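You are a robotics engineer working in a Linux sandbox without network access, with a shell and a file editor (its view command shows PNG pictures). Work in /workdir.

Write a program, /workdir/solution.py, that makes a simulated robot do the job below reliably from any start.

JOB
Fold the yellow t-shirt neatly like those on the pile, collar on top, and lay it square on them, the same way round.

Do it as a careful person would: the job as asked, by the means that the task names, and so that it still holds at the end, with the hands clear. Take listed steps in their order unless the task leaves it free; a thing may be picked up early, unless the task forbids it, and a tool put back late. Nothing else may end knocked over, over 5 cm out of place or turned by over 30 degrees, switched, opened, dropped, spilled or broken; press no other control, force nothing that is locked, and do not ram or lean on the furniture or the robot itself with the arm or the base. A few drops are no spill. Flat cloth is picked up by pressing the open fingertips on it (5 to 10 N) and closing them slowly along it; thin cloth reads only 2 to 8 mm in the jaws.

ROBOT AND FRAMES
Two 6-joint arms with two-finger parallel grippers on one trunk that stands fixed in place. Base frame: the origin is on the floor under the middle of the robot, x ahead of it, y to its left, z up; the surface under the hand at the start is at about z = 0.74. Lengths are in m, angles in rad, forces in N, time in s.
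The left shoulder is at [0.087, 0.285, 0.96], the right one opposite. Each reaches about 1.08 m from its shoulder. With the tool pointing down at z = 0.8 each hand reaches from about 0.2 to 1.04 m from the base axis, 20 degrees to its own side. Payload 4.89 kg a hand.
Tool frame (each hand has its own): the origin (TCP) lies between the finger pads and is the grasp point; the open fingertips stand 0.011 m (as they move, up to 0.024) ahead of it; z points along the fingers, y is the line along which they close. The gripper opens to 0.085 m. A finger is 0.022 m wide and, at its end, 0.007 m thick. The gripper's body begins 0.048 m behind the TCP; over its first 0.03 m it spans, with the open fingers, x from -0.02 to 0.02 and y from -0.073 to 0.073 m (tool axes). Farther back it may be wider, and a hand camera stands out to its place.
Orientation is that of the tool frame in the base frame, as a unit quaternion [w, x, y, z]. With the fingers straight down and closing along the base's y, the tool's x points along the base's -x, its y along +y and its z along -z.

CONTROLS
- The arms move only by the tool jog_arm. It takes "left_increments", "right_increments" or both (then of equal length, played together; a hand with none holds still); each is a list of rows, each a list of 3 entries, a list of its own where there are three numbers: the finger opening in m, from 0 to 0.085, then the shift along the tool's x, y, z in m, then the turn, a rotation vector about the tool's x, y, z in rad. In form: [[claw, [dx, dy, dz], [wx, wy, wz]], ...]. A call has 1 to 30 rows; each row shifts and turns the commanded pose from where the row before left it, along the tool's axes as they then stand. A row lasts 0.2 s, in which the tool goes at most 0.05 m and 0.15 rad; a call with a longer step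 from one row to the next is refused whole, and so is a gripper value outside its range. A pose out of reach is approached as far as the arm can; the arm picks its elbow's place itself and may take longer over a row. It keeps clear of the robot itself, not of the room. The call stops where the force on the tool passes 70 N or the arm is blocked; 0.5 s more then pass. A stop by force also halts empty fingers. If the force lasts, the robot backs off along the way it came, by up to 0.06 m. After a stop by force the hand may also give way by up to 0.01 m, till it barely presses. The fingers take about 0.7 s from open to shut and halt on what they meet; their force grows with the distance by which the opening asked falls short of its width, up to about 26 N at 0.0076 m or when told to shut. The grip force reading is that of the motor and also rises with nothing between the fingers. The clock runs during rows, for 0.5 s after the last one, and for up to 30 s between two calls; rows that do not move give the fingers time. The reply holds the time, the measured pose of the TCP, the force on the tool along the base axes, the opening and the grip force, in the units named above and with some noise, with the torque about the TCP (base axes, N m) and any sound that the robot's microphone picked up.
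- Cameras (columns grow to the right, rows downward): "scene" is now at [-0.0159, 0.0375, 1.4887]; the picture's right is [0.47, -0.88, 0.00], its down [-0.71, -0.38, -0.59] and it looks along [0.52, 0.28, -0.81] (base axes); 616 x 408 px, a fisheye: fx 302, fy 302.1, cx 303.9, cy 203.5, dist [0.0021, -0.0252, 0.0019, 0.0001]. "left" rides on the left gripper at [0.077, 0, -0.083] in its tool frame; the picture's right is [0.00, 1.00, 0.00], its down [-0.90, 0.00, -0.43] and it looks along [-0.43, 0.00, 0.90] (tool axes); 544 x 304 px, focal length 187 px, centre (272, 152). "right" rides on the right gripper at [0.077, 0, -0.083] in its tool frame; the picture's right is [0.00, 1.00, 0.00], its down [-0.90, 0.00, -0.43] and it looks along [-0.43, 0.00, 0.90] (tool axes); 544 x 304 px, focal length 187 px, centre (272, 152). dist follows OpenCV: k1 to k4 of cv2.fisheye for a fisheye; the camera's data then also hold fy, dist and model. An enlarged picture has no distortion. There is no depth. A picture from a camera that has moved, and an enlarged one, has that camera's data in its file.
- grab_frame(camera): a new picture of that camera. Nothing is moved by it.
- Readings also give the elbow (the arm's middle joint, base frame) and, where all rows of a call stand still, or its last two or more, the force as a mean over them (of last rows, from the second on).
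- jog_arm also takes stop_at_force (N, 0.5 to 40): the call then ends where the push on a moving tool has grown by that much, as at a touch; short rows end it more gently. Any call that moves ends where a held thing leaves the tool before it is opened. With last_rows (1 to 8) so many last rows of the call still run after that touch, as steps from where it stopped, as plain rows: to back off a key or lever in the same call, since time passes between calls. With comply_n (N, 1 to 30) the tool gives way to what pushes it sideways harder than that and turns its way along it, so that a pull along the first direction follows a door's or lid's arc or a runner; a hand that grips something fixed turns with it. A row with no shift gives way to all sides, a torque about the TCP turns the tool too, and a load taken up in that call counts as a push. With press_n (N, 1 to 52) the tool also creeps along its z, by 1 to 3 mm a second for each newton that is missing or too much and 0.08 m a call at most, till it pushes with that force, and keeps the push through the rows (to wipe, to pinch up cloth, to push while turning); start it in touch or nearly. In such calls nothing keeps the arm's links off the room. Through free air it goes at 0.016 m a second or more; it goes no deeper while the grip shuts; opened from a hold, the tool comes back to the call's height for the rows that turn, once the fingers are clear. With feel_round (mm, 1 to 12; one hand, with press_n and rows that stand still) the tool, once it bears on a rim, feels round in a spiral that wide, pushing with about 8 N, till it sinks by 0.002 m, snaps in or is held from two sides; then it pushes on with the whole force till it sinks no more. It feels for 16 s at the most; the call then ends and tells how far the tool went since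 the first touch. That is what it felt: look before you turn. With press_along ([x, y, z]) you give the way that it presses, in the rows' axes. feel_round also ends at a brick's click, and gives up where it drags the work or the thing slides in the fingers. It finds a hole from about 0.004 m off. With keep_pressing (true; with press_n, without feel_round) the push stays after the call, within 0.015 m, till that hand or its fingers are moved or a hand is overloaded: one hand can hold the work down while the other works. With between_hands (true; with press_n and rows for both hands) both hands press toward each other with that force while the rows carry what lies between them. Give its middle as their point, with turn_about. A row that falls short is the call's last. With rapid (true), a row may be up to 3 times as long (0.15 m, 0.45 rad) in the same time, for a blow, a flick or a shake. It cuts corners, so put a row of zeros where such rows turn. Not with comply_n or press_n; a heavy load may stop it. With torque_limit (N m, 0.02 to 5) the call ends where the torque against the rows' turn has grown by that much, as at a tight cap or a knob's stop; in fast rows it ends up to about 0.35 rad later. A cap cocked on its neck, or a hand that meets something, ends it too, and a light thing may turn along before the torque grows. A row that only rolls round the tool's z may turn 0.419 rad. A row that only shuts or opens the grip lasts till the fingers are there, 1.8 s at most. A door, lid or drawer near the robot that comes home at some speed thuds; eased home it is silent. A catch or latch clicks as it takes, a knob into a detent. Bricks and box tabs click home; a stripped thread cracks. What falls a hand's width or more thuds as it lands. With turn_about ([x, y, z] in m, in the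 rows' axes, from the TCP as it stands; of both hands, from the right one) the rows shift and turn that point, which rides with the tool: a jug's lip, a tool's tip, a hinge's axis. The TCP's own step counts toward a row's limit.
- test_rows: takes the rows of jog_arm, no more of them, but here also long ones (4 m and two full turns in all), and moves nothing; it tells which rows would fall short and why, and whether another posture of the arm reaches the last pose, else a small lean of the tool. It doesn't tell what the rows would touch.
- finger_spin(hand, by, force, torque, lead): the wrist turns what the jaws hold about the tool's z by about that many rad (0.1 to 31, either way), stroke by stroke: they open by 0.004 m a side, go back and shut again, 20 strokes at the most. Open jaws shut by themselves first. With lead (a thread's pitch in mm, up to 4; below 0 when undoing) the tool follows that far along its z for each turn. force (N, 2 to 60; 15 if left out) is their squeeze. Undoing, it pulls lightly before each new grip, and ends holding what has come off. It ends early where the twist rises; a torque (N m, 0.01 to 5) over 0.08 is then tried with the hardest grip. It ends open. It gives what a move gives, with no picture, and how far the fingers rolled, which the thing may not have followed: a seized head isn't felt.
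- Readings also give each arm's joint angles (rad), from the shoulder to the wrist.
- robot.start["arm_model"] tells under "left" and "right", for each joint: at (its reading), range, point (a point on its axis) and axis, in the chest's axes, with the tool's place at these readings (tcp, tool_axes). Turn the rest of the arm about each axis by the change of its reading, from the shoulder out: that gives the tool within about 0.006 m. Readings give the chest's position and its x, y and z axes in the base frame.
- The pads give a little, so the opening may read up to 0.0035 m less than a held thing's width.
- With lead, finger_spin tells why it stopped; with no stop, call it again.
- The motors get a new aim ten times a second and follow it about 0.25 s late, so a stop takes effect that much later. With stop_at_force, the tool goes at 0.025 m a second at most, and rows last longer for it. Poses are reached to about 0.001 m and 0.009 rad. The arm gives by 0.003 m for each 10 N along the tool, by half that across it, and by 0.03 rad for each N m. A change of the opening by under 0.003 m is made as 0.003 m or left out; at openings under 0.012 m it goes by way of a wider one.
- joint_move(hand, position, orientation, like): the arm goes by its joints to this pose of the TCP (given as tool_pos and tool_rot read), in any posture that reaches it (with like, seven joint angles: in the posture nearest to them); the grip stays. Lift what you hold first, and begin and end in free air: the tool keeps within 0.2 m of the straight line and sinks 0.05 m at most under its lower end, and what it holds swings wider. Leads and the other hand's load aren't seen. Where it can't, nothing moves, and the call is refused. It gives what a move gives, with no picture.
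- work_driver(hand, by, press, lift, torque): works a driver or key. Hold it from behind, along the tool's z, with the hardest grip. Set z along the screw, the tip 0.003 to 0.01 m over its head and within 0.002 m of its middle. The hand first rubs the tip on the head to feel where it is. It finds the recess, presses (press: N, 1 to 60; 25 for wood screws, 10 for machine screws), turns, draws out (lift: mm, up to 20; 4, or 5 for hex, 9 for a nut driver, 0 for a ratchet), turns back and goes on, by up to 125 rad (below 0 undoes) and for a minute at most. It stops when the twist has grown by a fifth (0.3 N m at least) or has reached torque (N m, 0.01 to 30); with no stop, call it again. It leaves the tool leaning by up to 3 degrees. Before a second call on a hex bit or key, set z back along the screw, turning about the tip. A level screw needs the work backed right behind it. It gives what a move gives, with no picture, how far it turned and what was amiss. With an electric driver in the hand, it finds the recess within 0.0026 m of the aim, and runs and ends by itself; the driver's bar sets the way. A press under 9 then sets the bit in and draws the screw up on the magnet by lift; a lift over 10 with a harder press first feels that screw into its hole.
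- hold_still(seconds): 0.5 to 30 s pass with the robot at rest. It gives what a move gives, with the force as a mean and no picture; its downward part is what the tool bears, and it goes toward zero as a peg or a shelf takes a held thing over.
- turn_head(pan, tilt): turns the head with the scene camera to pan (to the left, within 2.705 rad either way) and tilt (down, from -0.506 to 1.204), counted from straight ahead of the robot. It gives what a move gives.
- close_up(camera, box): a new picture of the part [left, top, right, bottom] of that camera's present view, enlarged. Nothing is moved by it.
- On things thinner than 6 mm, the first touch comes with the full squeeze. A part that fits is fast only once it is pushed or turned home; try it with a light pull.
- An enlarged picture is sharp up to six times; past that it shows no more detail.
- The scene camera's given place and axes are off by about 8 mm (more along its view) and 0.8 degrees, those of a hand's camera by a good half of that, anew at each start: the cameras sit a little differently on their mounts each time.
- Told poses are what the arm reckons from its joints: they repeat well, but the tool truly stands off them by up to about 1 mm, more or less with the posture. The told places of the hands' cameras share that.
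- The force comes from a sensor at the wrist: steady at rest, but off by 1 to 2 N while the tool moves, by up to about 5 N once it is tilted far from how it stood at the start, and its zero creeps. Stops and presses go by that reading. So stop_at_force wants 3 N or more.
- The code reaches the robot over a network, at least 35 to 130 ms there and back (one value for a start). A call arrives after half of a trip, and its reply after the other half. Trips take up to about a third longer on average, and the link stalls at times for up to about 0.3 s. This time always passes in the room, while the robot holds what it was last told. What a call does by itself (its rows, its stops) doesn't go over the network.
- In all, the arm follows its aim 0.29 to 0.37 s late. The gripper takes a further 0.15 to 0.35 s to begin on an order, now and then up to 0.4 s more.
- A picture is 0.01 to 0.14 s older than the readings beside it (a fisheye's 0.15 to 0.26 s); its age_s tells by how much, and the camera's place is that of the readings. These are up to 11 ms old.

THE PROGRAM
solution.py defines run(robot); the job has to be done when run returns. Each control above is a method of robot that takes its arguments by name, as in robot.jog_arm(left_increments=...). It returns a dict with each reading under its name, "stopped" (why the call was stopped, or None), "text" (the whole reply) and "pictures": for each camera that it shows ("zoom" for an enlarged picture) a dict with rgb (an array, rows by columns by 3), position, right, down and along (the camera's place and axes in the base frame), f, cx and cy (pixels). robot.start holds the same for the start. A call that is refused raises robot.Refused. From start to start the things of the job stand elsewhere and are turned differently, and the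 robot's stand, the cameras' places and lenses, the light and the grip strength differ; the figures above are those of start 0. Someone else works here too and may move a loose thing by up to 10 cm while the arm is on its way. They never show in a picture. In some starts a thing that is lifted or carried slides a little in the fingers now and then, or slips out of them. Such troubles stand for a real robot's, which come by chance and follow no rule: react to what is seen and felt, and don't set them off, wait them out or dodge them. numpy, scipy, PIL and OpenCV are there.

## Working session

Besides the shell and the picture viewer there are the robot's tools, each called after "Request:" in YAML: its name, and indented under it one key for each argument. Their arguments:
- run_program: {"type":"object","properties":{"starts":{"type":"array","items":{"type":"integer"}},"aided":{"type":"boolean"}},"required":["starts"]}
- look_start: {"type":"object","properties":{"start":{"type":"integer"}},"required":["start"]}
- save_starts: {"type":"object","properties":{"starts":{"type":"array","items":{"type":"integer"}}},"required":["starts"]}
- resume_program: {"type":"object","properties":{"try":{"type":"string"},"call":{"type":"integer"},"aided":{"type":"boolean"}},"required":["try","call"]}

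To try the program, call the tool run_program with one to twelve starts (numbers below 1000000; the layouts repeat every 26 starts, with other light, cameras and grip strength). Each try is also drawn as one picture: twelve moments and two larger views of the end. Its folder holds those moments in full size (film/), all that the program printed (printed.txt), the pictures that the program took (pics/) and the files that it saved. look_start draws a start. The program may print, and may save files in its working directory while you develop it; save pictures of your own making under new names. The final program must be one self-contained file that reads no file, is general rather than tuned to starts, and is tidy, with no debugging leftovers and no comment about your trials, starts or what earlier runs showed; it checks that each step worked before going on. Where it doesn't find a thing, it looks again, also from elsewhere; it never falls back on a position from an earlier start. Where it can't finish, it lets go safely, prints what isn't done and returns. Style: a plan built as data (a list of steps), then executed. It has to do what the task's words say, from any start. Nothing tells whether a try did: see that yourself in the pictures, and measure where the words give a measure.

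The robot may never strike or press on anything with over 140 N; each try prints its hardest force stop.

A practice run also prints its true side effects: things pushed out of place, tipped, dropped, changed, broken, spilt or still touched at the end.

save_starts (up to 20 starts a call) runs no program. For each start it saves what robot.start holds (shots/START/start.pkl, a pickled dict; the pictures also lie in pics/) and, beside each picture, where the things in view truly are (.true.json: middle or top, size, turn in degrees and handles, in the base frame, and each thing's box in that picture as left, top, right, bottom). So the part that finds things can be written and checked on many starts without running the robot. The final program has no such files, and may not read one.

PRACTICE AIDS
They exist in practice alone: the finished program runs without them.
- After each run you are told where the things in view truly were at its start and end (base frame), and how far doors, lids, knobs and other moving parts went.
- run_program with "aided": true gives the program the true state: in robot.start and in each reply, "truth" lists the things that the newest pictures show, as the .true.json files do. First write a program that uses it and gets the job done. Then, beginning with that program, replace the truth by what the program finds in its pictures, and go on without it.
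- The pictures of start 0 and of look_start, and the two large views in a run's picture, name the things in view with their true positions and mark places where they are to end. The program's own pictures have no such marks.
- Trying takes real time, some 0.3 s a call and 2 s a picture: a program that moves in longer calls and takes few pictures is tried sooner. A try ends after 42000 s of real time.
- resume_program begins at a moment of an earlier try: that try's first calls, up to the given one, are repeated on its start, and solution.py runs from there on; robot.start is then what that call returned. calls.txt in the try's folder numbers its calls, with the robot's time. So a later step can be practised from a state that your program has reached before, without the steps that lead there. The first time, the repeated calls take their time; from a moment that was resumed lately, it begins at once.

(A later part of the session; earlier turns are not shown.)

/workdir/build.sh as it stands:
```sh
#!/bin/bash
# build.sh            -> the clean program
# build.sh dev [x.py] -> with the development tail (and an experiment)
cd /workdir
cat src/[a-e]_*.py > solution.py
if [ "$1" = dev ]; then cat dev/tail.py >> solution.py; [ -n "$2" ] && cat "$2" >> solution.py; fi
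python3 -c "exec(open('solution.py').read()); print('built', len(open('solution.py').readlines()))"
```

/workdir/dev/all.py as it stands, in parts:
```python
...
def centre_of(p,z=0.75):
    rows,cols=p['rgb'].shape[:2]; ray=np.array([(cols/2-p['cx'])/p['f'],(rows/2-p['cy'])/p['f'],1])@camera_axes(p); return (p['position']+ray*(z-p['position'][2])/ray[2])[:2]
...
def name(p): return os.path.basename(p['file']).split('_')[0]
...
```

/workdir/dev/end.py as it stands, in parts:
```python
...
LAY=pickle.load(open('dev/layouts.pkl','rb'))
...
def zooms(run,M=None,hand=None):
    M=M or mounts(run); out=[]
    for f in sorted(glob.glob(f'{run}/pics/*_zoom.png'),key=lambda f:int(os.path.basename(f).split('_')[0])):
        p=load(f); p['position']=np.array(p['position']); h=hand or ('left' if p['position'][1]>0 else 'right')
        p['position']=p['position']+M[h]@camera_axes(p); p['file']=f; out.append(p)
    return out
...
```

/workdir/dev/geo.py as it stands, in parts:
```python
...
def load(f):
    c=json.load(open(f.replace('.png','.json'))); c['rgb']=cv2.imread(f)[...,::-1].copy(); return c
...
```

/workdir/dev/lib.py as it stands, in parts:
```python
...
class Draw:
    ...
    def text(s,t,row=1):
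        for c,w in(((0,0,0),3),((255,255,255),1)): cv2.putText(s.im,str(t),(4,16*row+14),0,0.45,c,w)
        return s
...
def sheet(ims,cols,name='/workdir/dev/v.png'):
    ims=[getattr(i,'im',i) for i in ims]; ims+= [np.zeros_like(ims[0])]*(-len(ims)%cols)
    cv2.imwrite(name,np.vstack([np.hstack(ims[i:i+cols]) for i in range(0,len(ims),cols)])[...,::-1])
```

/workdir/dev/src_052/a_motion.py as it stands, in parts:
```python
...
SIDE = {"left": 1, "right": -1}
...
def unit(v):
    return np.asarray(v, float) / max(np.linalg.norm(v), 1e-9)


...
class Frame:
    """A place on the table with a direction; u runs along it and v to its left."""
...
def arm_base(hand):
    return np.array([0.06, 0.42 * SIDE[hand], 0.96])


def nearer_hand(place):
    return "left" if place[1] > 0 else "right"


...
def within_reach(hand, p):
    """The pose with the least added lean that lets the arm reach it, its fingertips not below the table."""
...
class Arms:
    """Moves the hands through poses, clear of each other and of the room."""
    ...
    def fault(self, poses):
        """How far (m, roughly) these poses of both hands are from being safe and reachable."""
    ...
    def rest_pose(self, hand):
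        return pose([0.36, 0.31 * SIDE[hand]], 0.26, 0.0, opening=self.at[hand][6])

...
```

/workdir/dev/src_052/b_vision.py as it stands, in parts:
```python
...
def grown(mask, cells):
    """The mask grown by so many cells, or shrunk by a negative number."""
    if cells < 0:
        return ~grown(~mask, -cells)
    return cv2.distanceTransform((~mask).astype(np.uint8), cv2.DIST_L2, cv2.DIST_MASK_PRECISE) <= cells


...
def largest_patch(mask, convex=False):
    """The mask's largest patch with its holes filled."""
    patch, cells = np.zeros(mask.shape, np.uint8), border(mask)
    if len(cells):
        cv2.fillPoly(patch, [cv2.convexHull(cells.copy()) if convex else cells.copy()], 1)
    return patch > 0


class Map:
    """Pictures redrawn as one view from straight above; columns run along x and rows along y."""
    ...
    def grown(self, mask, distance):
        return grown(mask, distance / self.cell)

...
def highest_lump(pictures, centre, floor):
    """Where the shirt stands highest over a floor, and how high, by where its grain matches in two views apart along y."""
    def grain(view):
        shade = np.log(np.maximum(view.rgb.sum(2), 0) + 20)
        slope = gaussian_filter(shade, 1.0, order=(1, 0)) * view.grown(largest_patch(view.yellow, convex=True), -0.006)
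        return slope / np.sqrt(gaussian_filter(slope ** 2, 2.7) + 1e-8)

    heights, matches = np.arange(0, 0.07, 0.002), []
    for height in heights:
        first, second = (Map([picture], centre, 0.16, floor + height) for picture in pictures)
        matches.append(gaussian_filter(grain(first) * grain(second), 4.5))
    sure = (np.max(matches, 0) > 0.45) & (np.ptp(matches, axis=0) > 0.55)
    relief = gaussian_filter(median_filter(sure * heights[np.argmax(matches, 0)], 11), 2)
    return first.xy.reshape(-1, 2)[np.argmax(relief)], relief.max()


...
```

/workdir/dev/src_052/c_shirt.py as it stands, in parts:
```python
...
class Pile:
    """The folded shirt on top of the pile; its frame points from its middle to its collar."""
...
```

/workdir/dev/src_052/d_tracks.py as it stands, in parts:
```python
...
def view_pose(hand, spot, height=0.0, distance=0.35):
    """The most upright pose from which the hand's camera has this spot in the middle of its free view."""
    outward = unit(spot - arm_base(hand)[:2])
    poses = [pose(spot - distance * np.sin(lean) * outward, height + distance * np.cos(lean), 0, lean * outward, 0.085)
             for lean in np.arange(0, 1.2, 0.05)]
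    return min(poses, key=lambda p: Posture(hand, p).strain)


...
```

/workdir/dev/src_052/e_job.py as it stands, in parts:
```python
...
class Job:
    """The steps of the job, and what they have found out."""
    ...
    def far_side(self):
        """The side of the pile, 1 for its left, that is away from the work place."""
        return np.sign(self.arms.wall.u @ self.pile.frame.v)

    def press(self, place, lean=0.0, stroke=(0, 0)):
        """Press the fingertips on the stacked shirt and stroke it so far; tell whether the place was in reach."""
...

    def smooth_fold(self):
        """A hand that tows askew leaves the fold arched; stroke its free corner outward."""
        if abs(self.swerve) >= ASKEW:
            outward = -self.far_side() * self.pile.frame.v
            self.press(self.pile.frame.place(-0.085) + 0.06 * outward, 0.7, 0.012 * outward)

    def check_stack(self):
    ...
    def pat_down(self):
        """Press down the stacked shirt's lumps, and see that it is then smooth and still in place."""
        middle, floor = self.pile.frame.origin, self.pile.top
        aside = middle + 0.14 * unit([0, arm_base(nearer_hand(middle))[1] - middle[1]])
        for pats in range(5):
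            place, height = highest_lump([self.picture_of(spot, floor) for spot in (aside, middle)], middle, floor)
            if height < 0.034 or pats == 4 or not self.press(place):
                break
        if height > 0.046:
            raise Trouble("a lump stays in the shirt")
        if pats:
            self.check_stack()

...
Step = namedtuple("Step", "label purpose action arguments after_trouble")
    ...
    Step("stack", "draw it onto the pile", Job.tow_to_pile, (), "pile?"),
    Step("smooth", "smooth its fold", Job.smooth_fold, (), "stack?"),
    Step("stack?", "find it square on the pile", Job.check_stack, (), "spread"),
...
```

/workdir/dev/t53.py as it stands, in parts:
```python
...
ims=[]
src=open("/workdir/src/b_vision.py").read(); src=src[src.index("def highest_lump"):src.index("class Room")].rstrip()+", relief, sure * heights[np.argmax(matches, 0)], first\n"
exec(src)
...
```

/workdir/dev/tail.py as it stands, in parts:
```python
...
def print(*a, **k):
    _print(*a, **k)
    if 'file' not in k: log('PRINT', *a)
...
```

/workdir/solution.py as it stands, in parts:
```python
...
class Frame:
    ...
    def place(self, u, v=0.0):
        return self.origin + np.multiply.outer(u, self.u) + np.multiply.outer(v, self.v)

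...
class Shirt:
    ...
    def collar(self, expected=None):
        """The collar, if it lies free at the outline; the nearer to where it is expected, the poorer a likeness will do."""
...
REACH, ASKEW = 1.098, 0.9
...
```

View /workdir/dev/v.png

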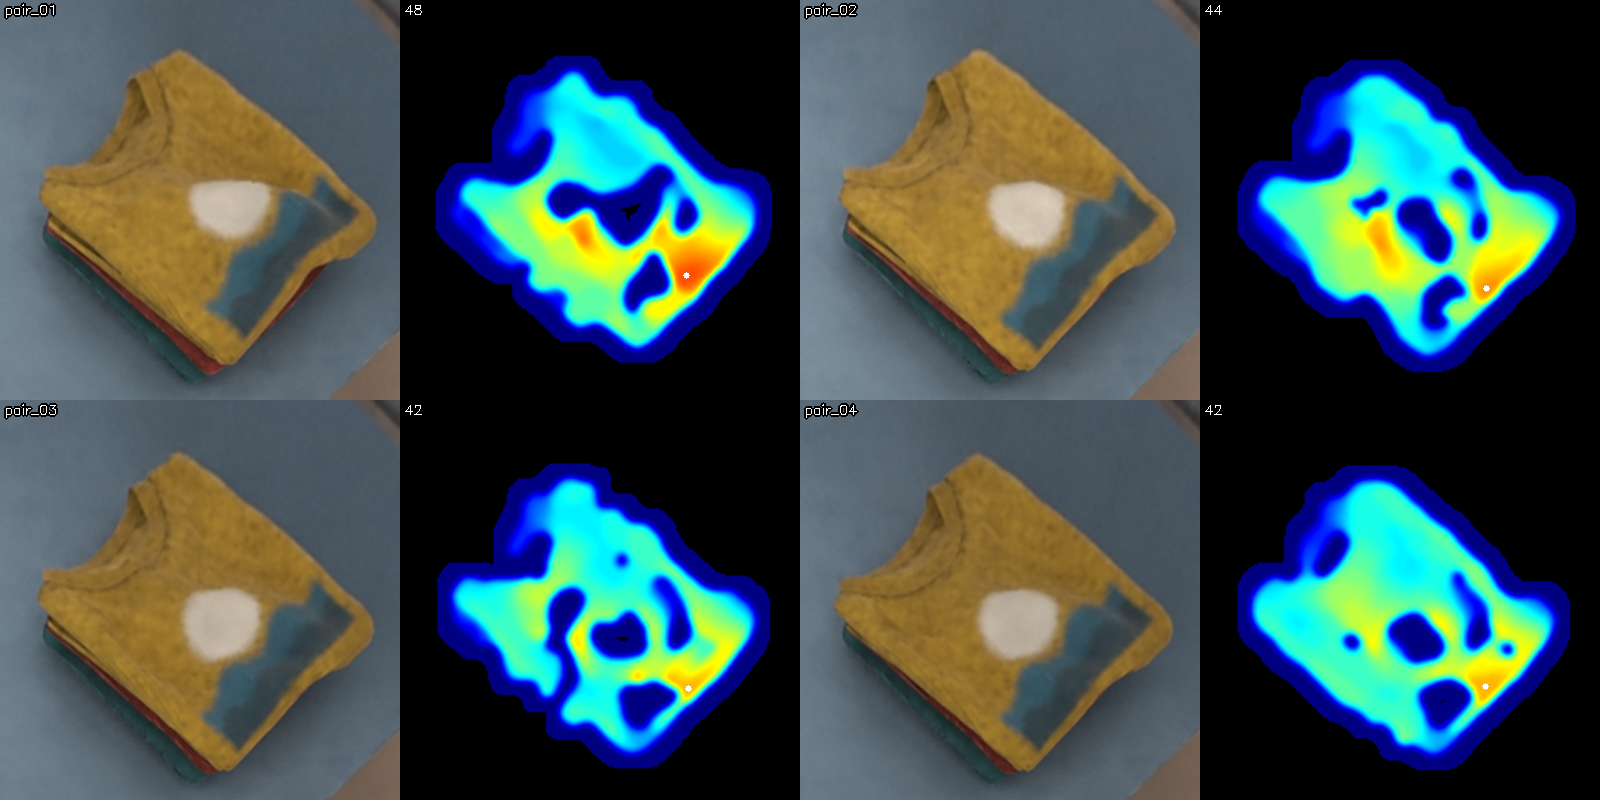

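```bash
cd /workdir && cat > dev/t54.py <<'EOF'
__name__='x'; import sys; args=sys.argv[1:]; sys.argv=sys.argv[:1]
exec(open('/workdir/dev/all.py').read())
def lump(pictures, centre, floor, mode):
    def grain(view):
        shade = np.log(np.maximum(view.rgb.sum(2), 0) + 20)
        m = view.grown(largest_patch(view.yellow, convex=True), -0.006) if mode==0 else view.grown(view.grown(view.grown(largest_patch(view.yellow),0.002),-0.002) , -0.006) & view.grown(view.yellow,-0.003)
        slope = gaussian_filter(shade, 1.0, order=(1, 0)) * m
        return slope / np.sqrt(gaussian_filter(slope ** 2, 2.7) + 1e-8)
    heights, matches = np.arange(0, 0.07, 0.002), []
    for height in heights:
        first, second = (Map([picture], centre, 0.16, floor + height) for picture in pictures)
        matches.append(gaussian_filter(grain(first) * grain(second), 4.5))
    sure = (np.max(matches, 0) > 0.45) & (np.ptp(matches, axis=0) > 0.55)
    raw=heights[np.argmax(matches, 0)]
    out=[]
    for k in (11,15):
        relief = gaussian_filter(median_filter(sure * raw, k), 2); out.append((relief,first.xy.reshape(-1, 2)[np.argmax(relief)]))
    return out, np.median(raw[sure]), first, first.area(sure)
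def jet(H): return cv2.applyColorMap((H/0.06*255).clip(0,255).astype(np.uint8),cv2.COLORMAP_JET)[...,::-1]*(H>0)[...,None]
pairs=[]
if args[0]=='pk':
    for f in sorted(glob.glob('runs/*/pair_*.pkl')):
        d=pickle.load(open(f,'rb')); pairs.append((f[5:-4]+' true %.0f'%(1e3*(d['tee']['top_z']-0.74)),d['pictures'],d['spot'],d['h']))
else:
  for run in sorted(glob.glob(f'runs/{args[0]}_*')):
    n=int(run.split('start')[1]); Z=zooms(run); c,u=LAY[n%26][:2]; pile=Pile(Z[:2],c)
    def st(p):
        m=centre_of(p); v=Map([p],m,0.25,0.03,0.004)
        return np.linalg.norm(m-c)<0.25 and np.linalg.norm(p['position']-np.r_[m,0.75])>0.36 and v.area(v.yellow)>0.02
    for a,b in zip(Z,Z[1:]):
        if np.linalg.norm(centre_of(a,0.78)-c)>np.linalg.norm(centre_of(b,0.78)-c)+0.05 and st(a) and st(b): pairs.append((f'{n}:{name(b)}',[a,b],centre_of(b,0.74+pile.top),pile.top))
ims=[]
for tag,pics,c,h in pairs:
    t=tag+' floor %.0f'%(1e3*h); ims.append(Draw(Map(pics[-1:],c,0.16,h+0.018),200).text(tag[:22],0))
    for mode in (0,1):
        out,med,w,area=lump(pics,c,h,mode); t+=' | m%d med %.0f area %.3f abs '%(mode,1e3*med,area)+' '.join('%.0f'%(1e3*(r.max()+h)) for r,_ in out)+' rel '+' '.join('%.0f'%(1e3*(r.max()-med)) for r,_ in out)
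        ims.append(Draw(w,200,jet(out[0][0])).dot(out[0][1],(255,255,255)))
    print(t,flush=True)
sheet(ims,9)
EOF
(python3 dev/t54.py pk > /tmp/a.txt; cp dev/v.png /tmp/va.png) & (sleep 5; python3 dev/t54.py 052 > /tmp/b.txt; cp dev/v.png /tmp/vb.png); wait; cat /tmp/a.txt /tmp/b.txt
```

```text
049_start312/pair_pack true 37 floor 0 | m0 med 24 area 0.030 abs 34 34 rel 10 10 | m1 med 24 area 0.020 abs 33 32 rel 9 8
049_start312/pair_patted true 75 floor 38 | m0 med 18 area 0.036 abs 68 68 rel 12 12 | m1 med 18 area 0.027 abs 68 68 rel 12 12
049_start312/pair_stack true 77 floor 38 | m0 med 20 area 0.033 abs 71 70 rel 13 12 | m1 med 20 area 0.026 abs 71 71 rel 13 13
050_start322/pair_01 true 46 floor 0 | m0 med 28 area 0.024 abs 45 44 rel 17 16 | m1 med 28 area 0.017 abs 38 38 rel 10 10
050_start322/pair_02 true 47 floor 0 | m0 med 28 area 0.027 abs 36 36 rel 8 8 | m1 med 28 area 0.019 abs 36 36 rel 8 8
050_start322/pair_04 true 86 floor 38 | m0 med 30 area 0.020 abs 83 80 rel 15 12 | m1 med 30 area 0.014 abs 76 74 rel 8 6
050_start322/pair_05 true 80 floor 38 | m0 med 32 area 0.020 abs 76 76 rel 6 6 | m1 med 32 area 0.015 abs 76 76 rel 6 6
051_start322/pair_02 true 88 floor 38 | m0 med 32 area 0.024 abs 85 83 rel 15 13 | m1 med 32 area 0.018 abs 86 82 rel 16 12
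051_start322/pair_03 true 82 floor 38 | m0 med 30 area 0.024 abs 80 78 rel 12 10 | m1 med 30 area 0.019 abs 77 76 rel 9 8
053_start314/pair_01 true 88 floor 42 | m0 med 28 area 0.025 abs 90 90 rel 20 20 | m1 med 26 area 0.016 abs 86 85 rel 18 17
053_start314/pair_02 true 83 floor 42 | m0 med 28 area 0.027 abs 86 86 rel 16 16 | m1 med 28 area 0.017 abs 84 83 rel 14 13
053_start314/pair_03 true 80 floor 42 | m0 med 26 area 0.024 abs 84 84 rel 16 16 | m1 med 26 area 0.016 abs 80 80 rel 12 12
053_start314/pair_04 true 80 floor 42 | m0 med 26 area 0.026 abs 84 84 rel 16 16 | m1 med 26 area 0.017 abs 78 78 rel 10 10
315:225 floor 42 | m0 med 22 area 0.028 abs 76 76 rel 12 12 | m1 med 22 area 0.021 abs 76 76 rel 12 12
318:104 floor 42 | m0 med 24 area 0.030 abs 80 80 rel 14 14 | m1 med 24 area 0.022 abs 80 80 rel 14 14
318:113 floor 42 | m0 med 24 area 0.030 abs 75 74 rel 9 8 | m1 med 24 area 0.023 abs 74 74 rel 8 8
323:131 floor 42 | m0 med 20 area 0.028 abs 72 72 rel 10 10 | m1 med 20 area 0.020 abs 72 72 rel 10 10
325:126 floor 42 | m0 med 24 area 0.027 abs 74 74 rel 8 8 | m1 med 22 area 0.017 abs 74 74 rel 10 10
327:172 floor 42 | m0 med 24 area 0.029 abs 75 74 rel 9 8 | m1 med 22 area 0.019 abs 75 73 rel 11 9
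329:117 floor 38 | m0 med 24 area 0.028 abs 70 70 rel 8 8 | m1 med 26 area 0.019 abs 70 70 rel 6 6
332:127 floor 42 | m0 med 18 area 0.028 abs 68 68 rel 8 8 | m1 med 16 area 0.019 abs 68 67 rel 10 9
333:145 floor 42 | m0 med 22 area 0.030 abs 76 73 rel 12 9 | m1 med 22 area 0.022 abs 72 71 rel 8 7
334:134 floor 42 | m0 med 20 area 0.026 abs 74 74 rel 12 12 | m1 med 22 area 0.019 abs 74 74 rel 10 10
346:137 floor 38 | m0 med 28 area 0.027 abs 84 80 rel 18 14 | m1 med 26 area 0.017 abs 80 79 rel 16 15
346:145 floor 38 | m0 med 26 area 0.026 abs 78 77 rel 14 13 | m1 med 26 area 0.017 abs 76 74 rel 12 10
354:117 floor 42 | m0 med 22 area 0.028 abs 74 74 rel 10 10 | m1 med 22 area 0.020 abs 73 72 rel 9 8
366:239 floor 30 | m0 med 24 area 0.035 abs 94 87 rel 40 33 | m1 med 24 area 0.026 abs 86 81 rel 32 27
366:523 floor 30 | m0 med 34 area 0.029 abs 90 85 rel 26 21 | m1 med 32 area 0.020 abs 77 76 rel 15 14
366:650 floor 30 | m0 med 38 area 0.029 abs 83 82 rel 15 14 | m1 med 36 area 0.021 abs 82 82 rel 16 16
366:767 floor 30 | m0 med 36 area 0.029 abs 80 80 rel 14 14 | m1 med 36 area 0.021 abs 80 79 rel 14 13
```

View /tmp/vb.png

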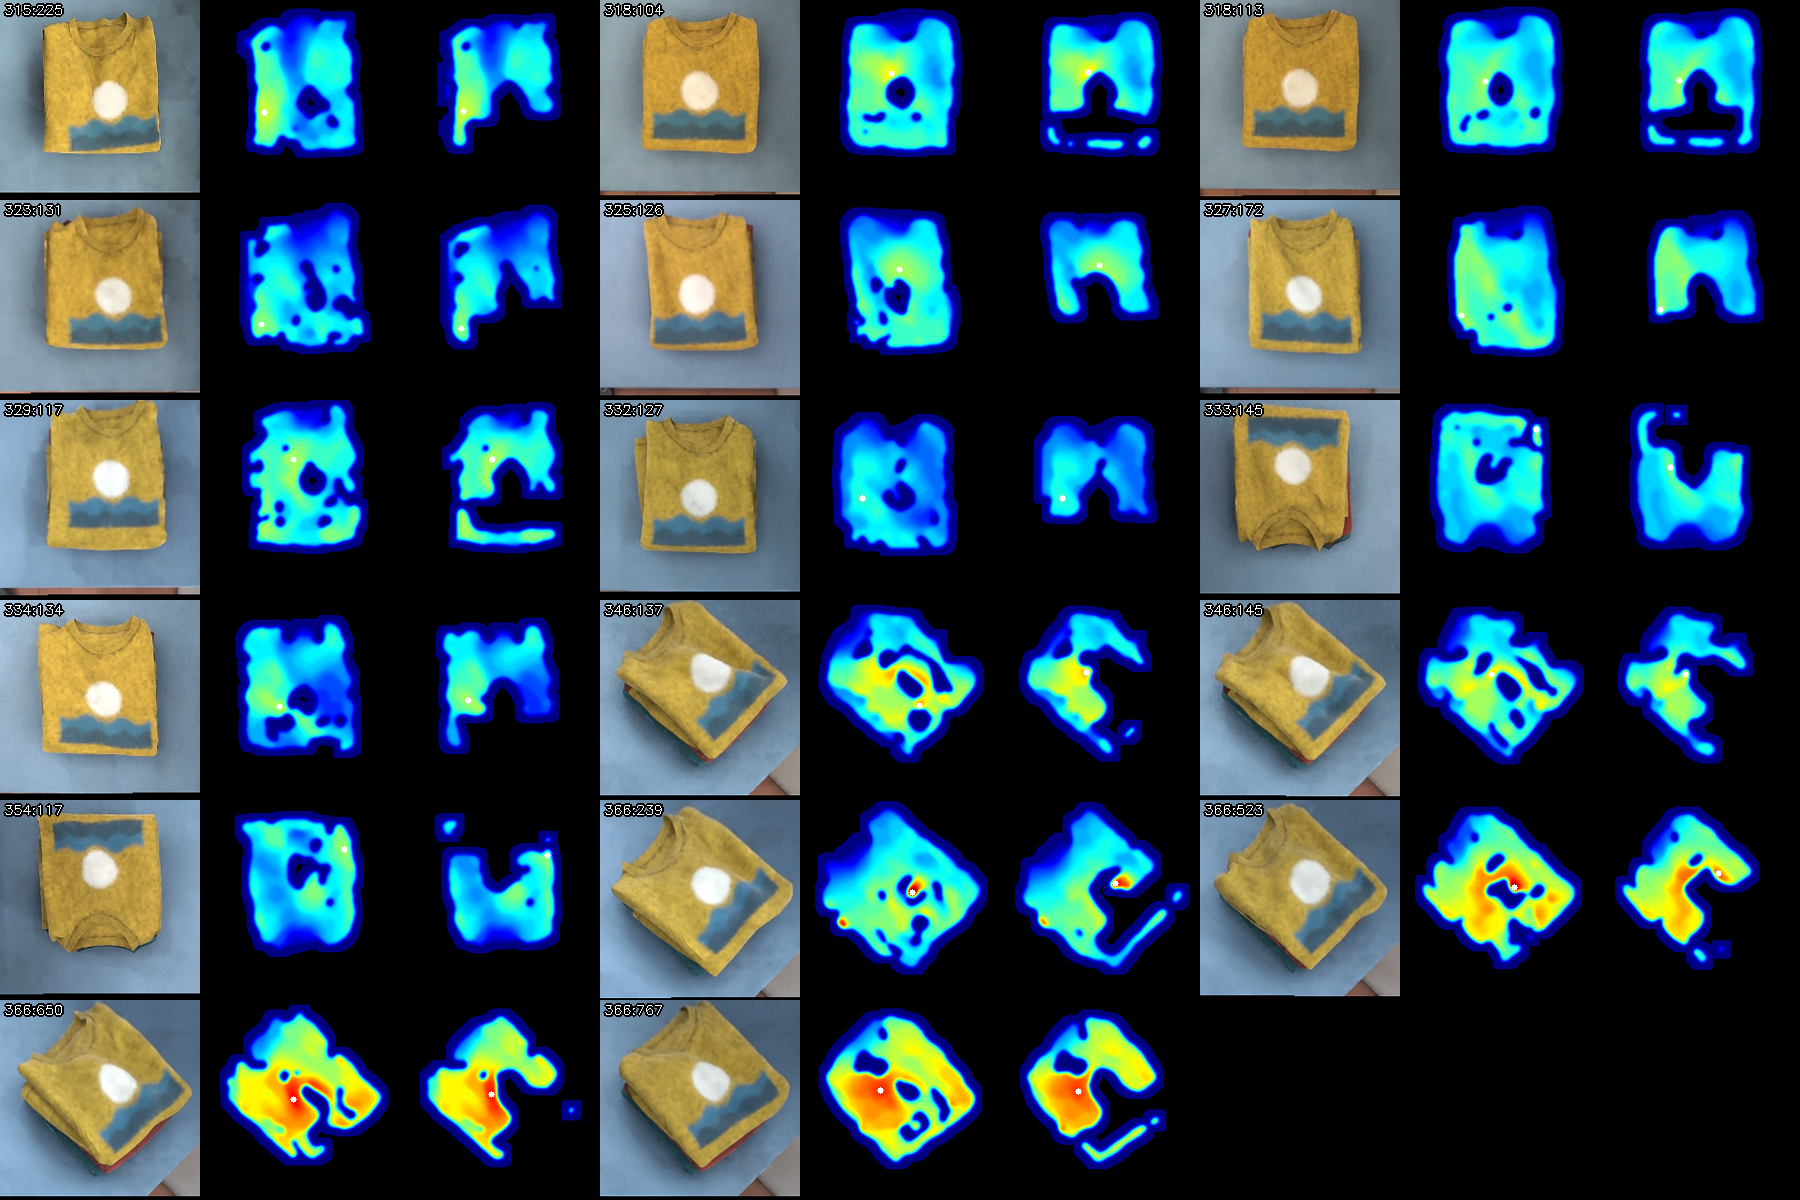

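```bash
cd /workdir && cat > dev/ed55.py <<'EOF'
import re
def sub(path, old, new):
    s=open(path).read(); assert s.count(old)==1,(old,s.count(old)); open(path,'w').write(s.replace(old,new))
E,B='src/e_job.py','src/b_vision.py'
sub(E,'''    def smooth_fold(self):
        """A hand that tows askew leaves the fold arched; stroke its free corner outward."""
        if abs(self.swerve) >= ASKEW:
            outward = -self.far_side() * self.pile.frame.v
            self.press(self.pile.frame.place(-0.085) + 0.06 * outward, 0.7, 0.012 * outward)
''','''    def stroke_flat(self):
        """A hand that tows askew leaves the shirt arched; stroke its near side outward, from the fold to the collar."""
        if abs(self.swerve) >= ASKEW:
            outward = -self.far_side() * self.pile.frame.v
            for u, aside in ((-0.085, 0.06), (-0.025, 0.045), (0.03, 0.06)):
                self.press(self.pile.frame.place(u) + aside * outward, 0.7, 0.013 * outward)
''')
sub(E,'Step("smooth", "smooth its fold", Job.smooth_fold, (), "stack?")','Step("stroke", "stroke it flat", Job.stroke_flat, (), "stack?")')
sub(E,'if height > 0.046:','if height > 0.052:')
sub(B,'heights[np.argmax(matches, 0)], 11), 2)','heights[np.argmax(matches, 0)], 15), 2)')
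EOF
python3 dev/ed55.py && ./build.sh && diff dev/solution_052.py solution.py; cp solution.py dev/solution_054.py; rm -rf dev/src_054; cp -r src dev/src_054; python3 -m pyflakes solution.py 2>&1 | head
```

```text
built 1489
464c464
<     relief = gaussian_filter(median_filter(sure * heights[np.argmax(matches, 0)], 11), 2)
---
>     relief = gaussian_filter(median_filter(sure * heights[np.argmax(matches, 0)], 15), 2)
1409,1410c1409,1410
<     def smooth_fold(self):
<         """A hand that tows askew leaves the fold arched; stroke its free corner outward."""
---
>     def stroke_flat(self):
>         """A hand that tows askew leaves the shirt arched; stroke its near side outward, from the fold to the collar."""
1413c1413,1414
<             self.press(self.pile.frame.place(-0.085) + 0.06 * outward, 0.7, 0.012 * outward)
---
>             for u, aside in ((-0.085, 0.06), (-0.025, 0.045), (0.03, 0.06)):
>                 self.press(self.pile.frame.place(u) + aside * outward, 0.7, 0.013 * outward)
1439c1440
<         if height > 0.046:
---
>         if height > 0.052:
1466c1467
<     Step("smooth", "smooth its fold", Job.smooth_fold, (), "stack?"),
---
>     Step("stroke", "stroke it flat", Job.stroke_flat, (), "stack?"),
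python3.13: No module named pyflakes
```

Request:
run_program:
  starts: [340,348,372,383,363,342,371,356,361,350]

```text
start 340: the program ran to its end; ended at 334 s after 152 calls; force stops 0; side effects: none; picture: runs/054_start340/film.png
truly, at the start (base frame, m): yellow t-shirt middle [0.696, -0.197, 0.774], its own corners (two of the hem, then the upper outer ends) [[0.702, -0.233, 0.741], [0.667, -0.185, 0.741], [0.606, -0.153, 0.741], [0.763, -0.201, 0.741]], the middle of its top edge [0.675, -0.175, 0.803], 17% lying open
truly, at the end (base frame, m): yellow t-shirt middle [1.118, -0.654, 0.794], its own corners (two of the hem, then the upper outer ends) [[1.152, -0.568, 0.791], [1.187, -0.61, 0.789], [1.139, -0.66, 0.792], [1.072, -0.606, 0.801]], the middle of its top edge [1.177, -0.559, 0.783], 27% lying open
Done: the folded shirt lies on the pile.

start 348: the program ran to its end; ended at 288 s after 125 calls; force stops 0; side effects: none; picture: runs/054_start348/film.png
truly, at the start (base frame, m): yellow t-shirt middle [0.705, -0.101, 0.774], its own corners (two of the hem, then the upper outer ends) [[0.711, -0.137, 0.741], [0.675, -0.089, 0.741], [0.615, -0.058, 0.741], [0.772, -0.104, 0.741]], the middle of its top edge [0.684, -0.079, 0.803], 17% lying open
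truly, at the end (base frame, m): yellow t-shirt middle [1.137, -0.587, 0.794], its own corners (two of the hem, then the upper outer ends) [[1.149, -0.481, 0.788], [1.198, -0.565, 0.79], [1.147, -0.548, 0.803], [1.123, -0.601, 0.793]], the middle of its top edge [1.216, -0.5, 0.783], 29% lying open
Done: the folded shirt lies on the pile.

start 372: the program ran to its end; ended at 291 s after 129 calls; force stops 0; side effects: none; picture: runs/054_start372/film.png
truly, at the start (base frame, m): yellow t-shirt middle [0.665, -0.011, 0.774], its own corners (two of the hem, then the upper outer ends) [[0.657, -0.046, 0.741], [0.643, 0.011, 0.741], [0.599, 0.064, 0.741], [0.726, -0.04, 0.741]], the middle of its top edge [0.654, 0.018, 0.803], 17% lying open
truly, at the end (base frame, m): yellow t-shirt middle [1.138, -0.518, 0.794], its own corners (two of the hem, then the upper outer ends) [[1.157, -0.437, 0.793], [1.197, -0.492, 0.794], [1.144, -0.46, 0.799], [1.15, -0.522, 0.786]], the middle of its top edge [1.221, -0.435, 0.783], 29% lying open
Done: the folded shirt lies on the pile.

start 383: the program ran to its end; ended at 237 s after 108 calls; force stops 0; side effects: none; picture: runs/054_start383/film.png
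truly, at the start (base frame, m): yellow t-shirt middle [0.676, -0.003, 0.774], its own corners (two of the hem, then the upper outer ends) [[0.677, -0.04, 0.741], [0.648, 0.012, 0.741], [0.593, 0.052, 0.741], [0.742, -0.016, 0.741]], the middle of its top edge [0.658, 0.022, 0.803], 17% lying open
truly, at the end (base frame, m): yellow t-shirt middle [1.134, -0.441, 0.795], its own corners (two of the hem, then the upper outer ends) [[1.118, -0.331, 0.789], [1.199, -0.396, 0.791], [1.123, -0.407, 0.801], [1.174, -0.432, 0.794]], the middle of its top edge [1.212, -0.373, 0.784], 25% lying open
Done: the folded shirt lies on the pile.

start 363: the program ran to its end; ended at 434 s after 198 calls; force stops 0; side effects: none; picture: runs/054_start363/film.png
truly, at the start (base frame, m): yellow t-shirt middle [0.722, 0.043, 0.774], its own corners (two of the hem, then the upper outer ends) [[0.75, 0.067, 0.741], [0.728, 0.011, 0.741], [0.733, -0.057, 0.741], [0.69, 0.101, 0.741]], the middle of its top edge [0.714, 0.013, 0.803], 17% lying open
truly, at the end (base frame, m): yellow t-shirt middle [0.781, 0.673, 0.795], its own corners (two of the hem, then the upper outer ends) [[0.701, 0.64, 0.791], [0.701, 0.689, 0.798], [0.784, 0.679, 0.788], [0.774, 0.605, 0.791]], the middle of its top edge [0.669, 0.674, 0.783], 27% lying open
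Done: the folded shirt lies on the pile.

start 342: the program ran to its end; ended at 184 s after 81 calls; force stops 0; side effects: none; picture: runs/054_start342/film.png
truly, at the start (base frame, m): yellow t-shirt middle [0.588, -0.145, 0.774], its own corners (two of the hem, then the upper outer ends) [[0.564, -0.173, 0.741], [0.579, -0.115, 0.741], [0.566, -0.048, 0.741], [0.627, -0.2, 0.741]], the middle of its top edge [0.592, -0.115, 0.803], 17% lying open
truly, at the end (base frame, m): yellow t-shirt middle [0.478, -0.771, 0.794], its own corners (two of the hem, then the upper outer ends) [[0.545, -0.725, 0.791], [0.547, -0.792, 0.79], [0.52, -0.736, 0.792], [0.519, -0.806, 0.793]], the middle of its top edge [0.591, -0.78, 0.783], 28% lying open
Done: the folded shirt lies on the pile.

start 371: the program ran to its end; ended at 2308 s after 931 calls; force stops 0; side effects: none; picture: runs/054_start371/film.png
truly, at the start (base frame, m): yellow t-shirt middle [0.717, 0.376, 0.774], its own corners (two of the hem, then the upper outer ends) [[0.691, 0.35, 0.741], [0.709, 0.406, 0.741], [0.699, 0.474, 0.741], [0.753, 0.319, 0.741]], the middle of its top edge [0.722, 0.406, 0.803], 18% lying open; folded red t-shirt middle [0.695, -0.315, 0.771], turned -89.0 degrees; folded teal t-shirt middle [0.705, -0.311, 0.75], turned -91.0 degrees
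truly, at the end (base frame, m): yellow t-shirt middle [0.693, -0.343, 0.794], its own corners (two of the hem, then the upper outer ends) [[0.796, -0.334, 0.791], [0.77, -0.398, 0.79], [0.731, -0.295, 0.794], [0.664, -0.372, 0.791]], the middle of its top edge [0.8, -0.359, 0.785], 26% lying open; folded red t-shirt middle [0.715, -0.338, 0.771], turned -100.0 degrees; folded teal t-shirt middle [0.718, -0.329, 0.75], turned -96.0 degrees
Could not pat it smooth: no clear way for the arms.
Could not pat it smooth: no clear way for the arms.
Could not pat it smooth: no clear way for the arms.
Could not pat it smooth: no clear way for the arms.
Could not pat it smooth: no clear way for the arms.
Could not find it square on the pile: the shirt is off the pile's edges.
Could not pat it smooth: no clear way for the arms.
Could not pat it smooth: no clear way for the arms.
Not done: pat it smooth; take the hands clear.

start 356: the program ran to its end; ended at 224 s after 102 calls; force stops 0; side effects: none; picture: runs/054_start356/film.png
truly, at the start (base frame, m): yellow t-shirt middle [0.575, 0.029, 0.774], its own corners (two of the hem, then the upper outer ends) [[0.567, -0.007, 0.741], [0.552, 0.051, 0.741], [0.507, 0.103, 0.741], [0.635, 0.001, 0.741]], the middle of its top edge [0.563, 0.058, 0.803], 17% lying open
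truly, at the end (base frame, m): yellow t-shirt middle [0.475, -0.662, 0.795], its own corners (two of the hem, then the upper outer ends) [[0.549, -0.638, 0.792], [0.551, -0.687, 0.79], [0.495, -0.679, 0.788], [0.483, -0.607, 0.802]], the middle of its top edge [0.595, -0.666, 0.783], 27% lying open
Done: the folded shirt lies on the pile.

start 361: the program ran to its end; ended at 197 s after 96 calls; force stops 0; side effects: none; picture: runs/054_start361/film.png
truly, at the start (base frame, m): yellow t-shirt middle [0.481, 0.026, 0.774], its own corners (two of the hem, then the upper outer ends) [[0.452, 0.004, 0.741], [0.478, 0.058, 0.741], [0.478, 0.126, 0.741], [0.509, -0.035, 0.741]], the middle of its top edge [0.491, 0.056, 0.803], 17% lying open
truly, at the end (base frame, m): yellow t-shirt middle [0.431, -0.665, 0.795], its own corners (two of the hem, then the upper outer ends) [[0.52, -0.64, 0.792], [0.526, -0.669, 0.791], [0.43, -0.635, 0.798], [0.434, -0.684, 0.79]], the middle of its top edge [0.54, -0.677, 0.79], 26% lying open; folded red t-shirt middle [0.445, -0.665, 0.771], turned -89.0 degrees
Done: the folded shirt lies on the pile.

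start 350: the program ran to its end; ended at 218 s after 95 calls; force stops 0; side effects: none; picture: runs/054_start350/film.png
truly, at the start (base frame, m): yellow t-shirt middle [0.701, -0.233, 0.774], its own corners (two of the hem, then the upper outer ends) [[0.683, -0.265, 0.741], [0.684, -0.206, 0.741], [0.656, -0.143, 0.741], [0.751, -0.277, 0.741]], the middle of its top edge [0.697, -0.202, 0.803], 18% lying open
truly, at the end (base frame, m): yellow t-shirt middle [0.683, -0.915, 0.794], its own corners (two of the hem, then the upper outer ends) [[0.74, -0.881, 0.793], [0.751, -0.966, 0.79], [0.71, -0.884, 0.799], [0.722, -0.942, 0.794]], the middle of its top edge [0.801, -0.916, 0.783], 29% lying open
Done: the folded shirt lies on the pile.
```

```bash
cd /workdir && cat > dev/t55.py <<'EOF'
exec(open('/workdir/dev/lib.py').read())
import pickle
LAY=pickle.load(open('dev/layouts.pkl','rb'))
for L in range(26):
    c,u=LAY[L][:2]; fr=Frame(c,u); hand=nearer_hand(c); a=Arms.__new__(Arms)
    away=fr.v*np.sign(fr.v[1]*c[1]); a.wall=Frame(c+(0.089+0.17)*away,away); a.at={h:np.zeros(7) for h in SIDE}
    old=c+0.14*unit([0,arm_base(hand)[1]-c[1]]); new=c+0.14*unit([0,-c[1]])
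    f=lambda s:a.fault({**{h:a.rest_pose(h) for h in SIDE},nearer_hand(s):within_reach(nearer_hand(s),view_pose(nearer_hand(s),s,0.042))})
    if not np.allclose(old,new) or f(new)>0.004: print(L,c,'differs' if not np.allclose(old,new) else 'same','old %.3f new %.3f middle %.3f'%(f(old),f(new),f(c)),nearer_hand(new)==hand)
EOF
timeout 40 python3 dev/t55.py; timeout 60 python3 dev/end.py 054
```

```text
7 [ 0.695 -0.315] differs old 0.036 new 0.000 middle 0.000 True
340 u-14 v+11 a+8.1 L225 W175 so3 edges -6 -14 | +5 +17 mis 35
342 u-10 v-7 a-2.0 L223 W188 so4 edges -8 -14 | -8 -3 mis 16
348 u-3 v-3 a-0.1 L219 W189 so3 edges +2 -8 | -4 +0 mis 8
350 u+3 v-8 a-0.3 L237 W188 so4 edges -2 +6 | -9 -4 mis 10
356 u-10 v-4 a+2.7 L228 W171 so1 edges -7 -8 | +2 -9 mis 18
361 u-3 v+1 a-0.9 L217 W178 so4 edges +3 -10 | +5 +0 mis 11
363 u-19 v-8 a+0.4 L237 W182 so3 edges -23 -15 | -6 -8 mis 24
371 u+6 v-30 a-14.3 L218 W176 so1 edges -1 +7 | -38 -20 mis 67
372 u+5 v-10 a+0.8 L234 W189 so7 edges +3 +7 | -12 -2 mis 11
383 u-0 v+1 a+6.0 L220 W180 so4 edges +10 -8 | -3 +3 mis 17
```

View /workdir/dev/v.png

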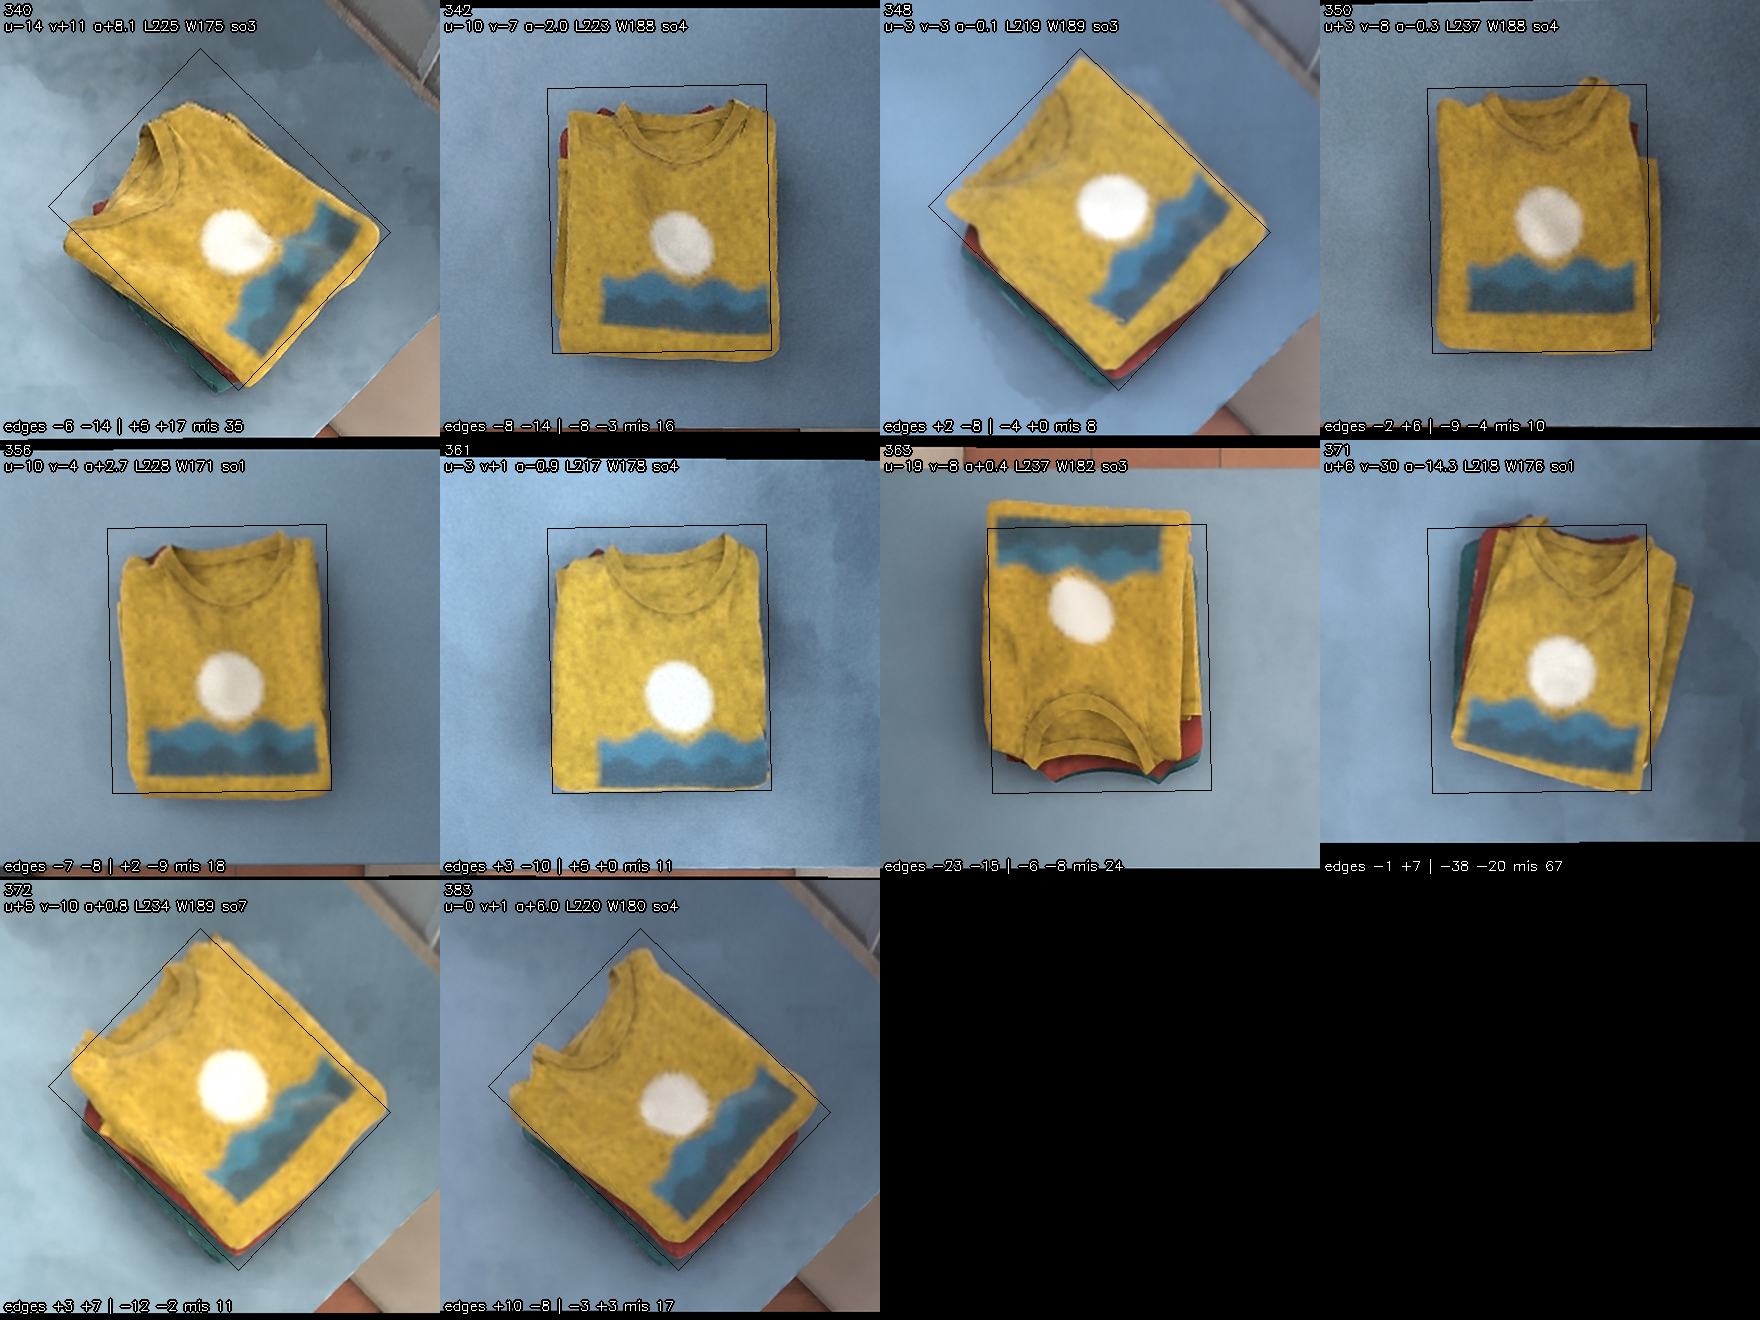

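```bash
cd /workdir && python3 - <<'EOF'
p='src/e_job.py'; s=open(p).read()
old='aside = middle + 0.14 * unit([0, arm_base(nearer_hand(middle))[1] - middle[1]])'
assert s.count(old)==1
open(p,'w').write(s.replace(old,'aside = middle + 0.14 * unit([0, -middle[1]])'))
EOF
./build.sh && diff dev/solution_054.py solution.py; grep -c "development only\|open(" solution.py
```

```text
built 1489
1435c1435
<         aside = middle + 0.14 * unit([0, arm_base(nearer_hand(middle))[1] - middle[1]])
---
>         aside = middle + 0.14 * unit([0, -middle[1]])
0
```

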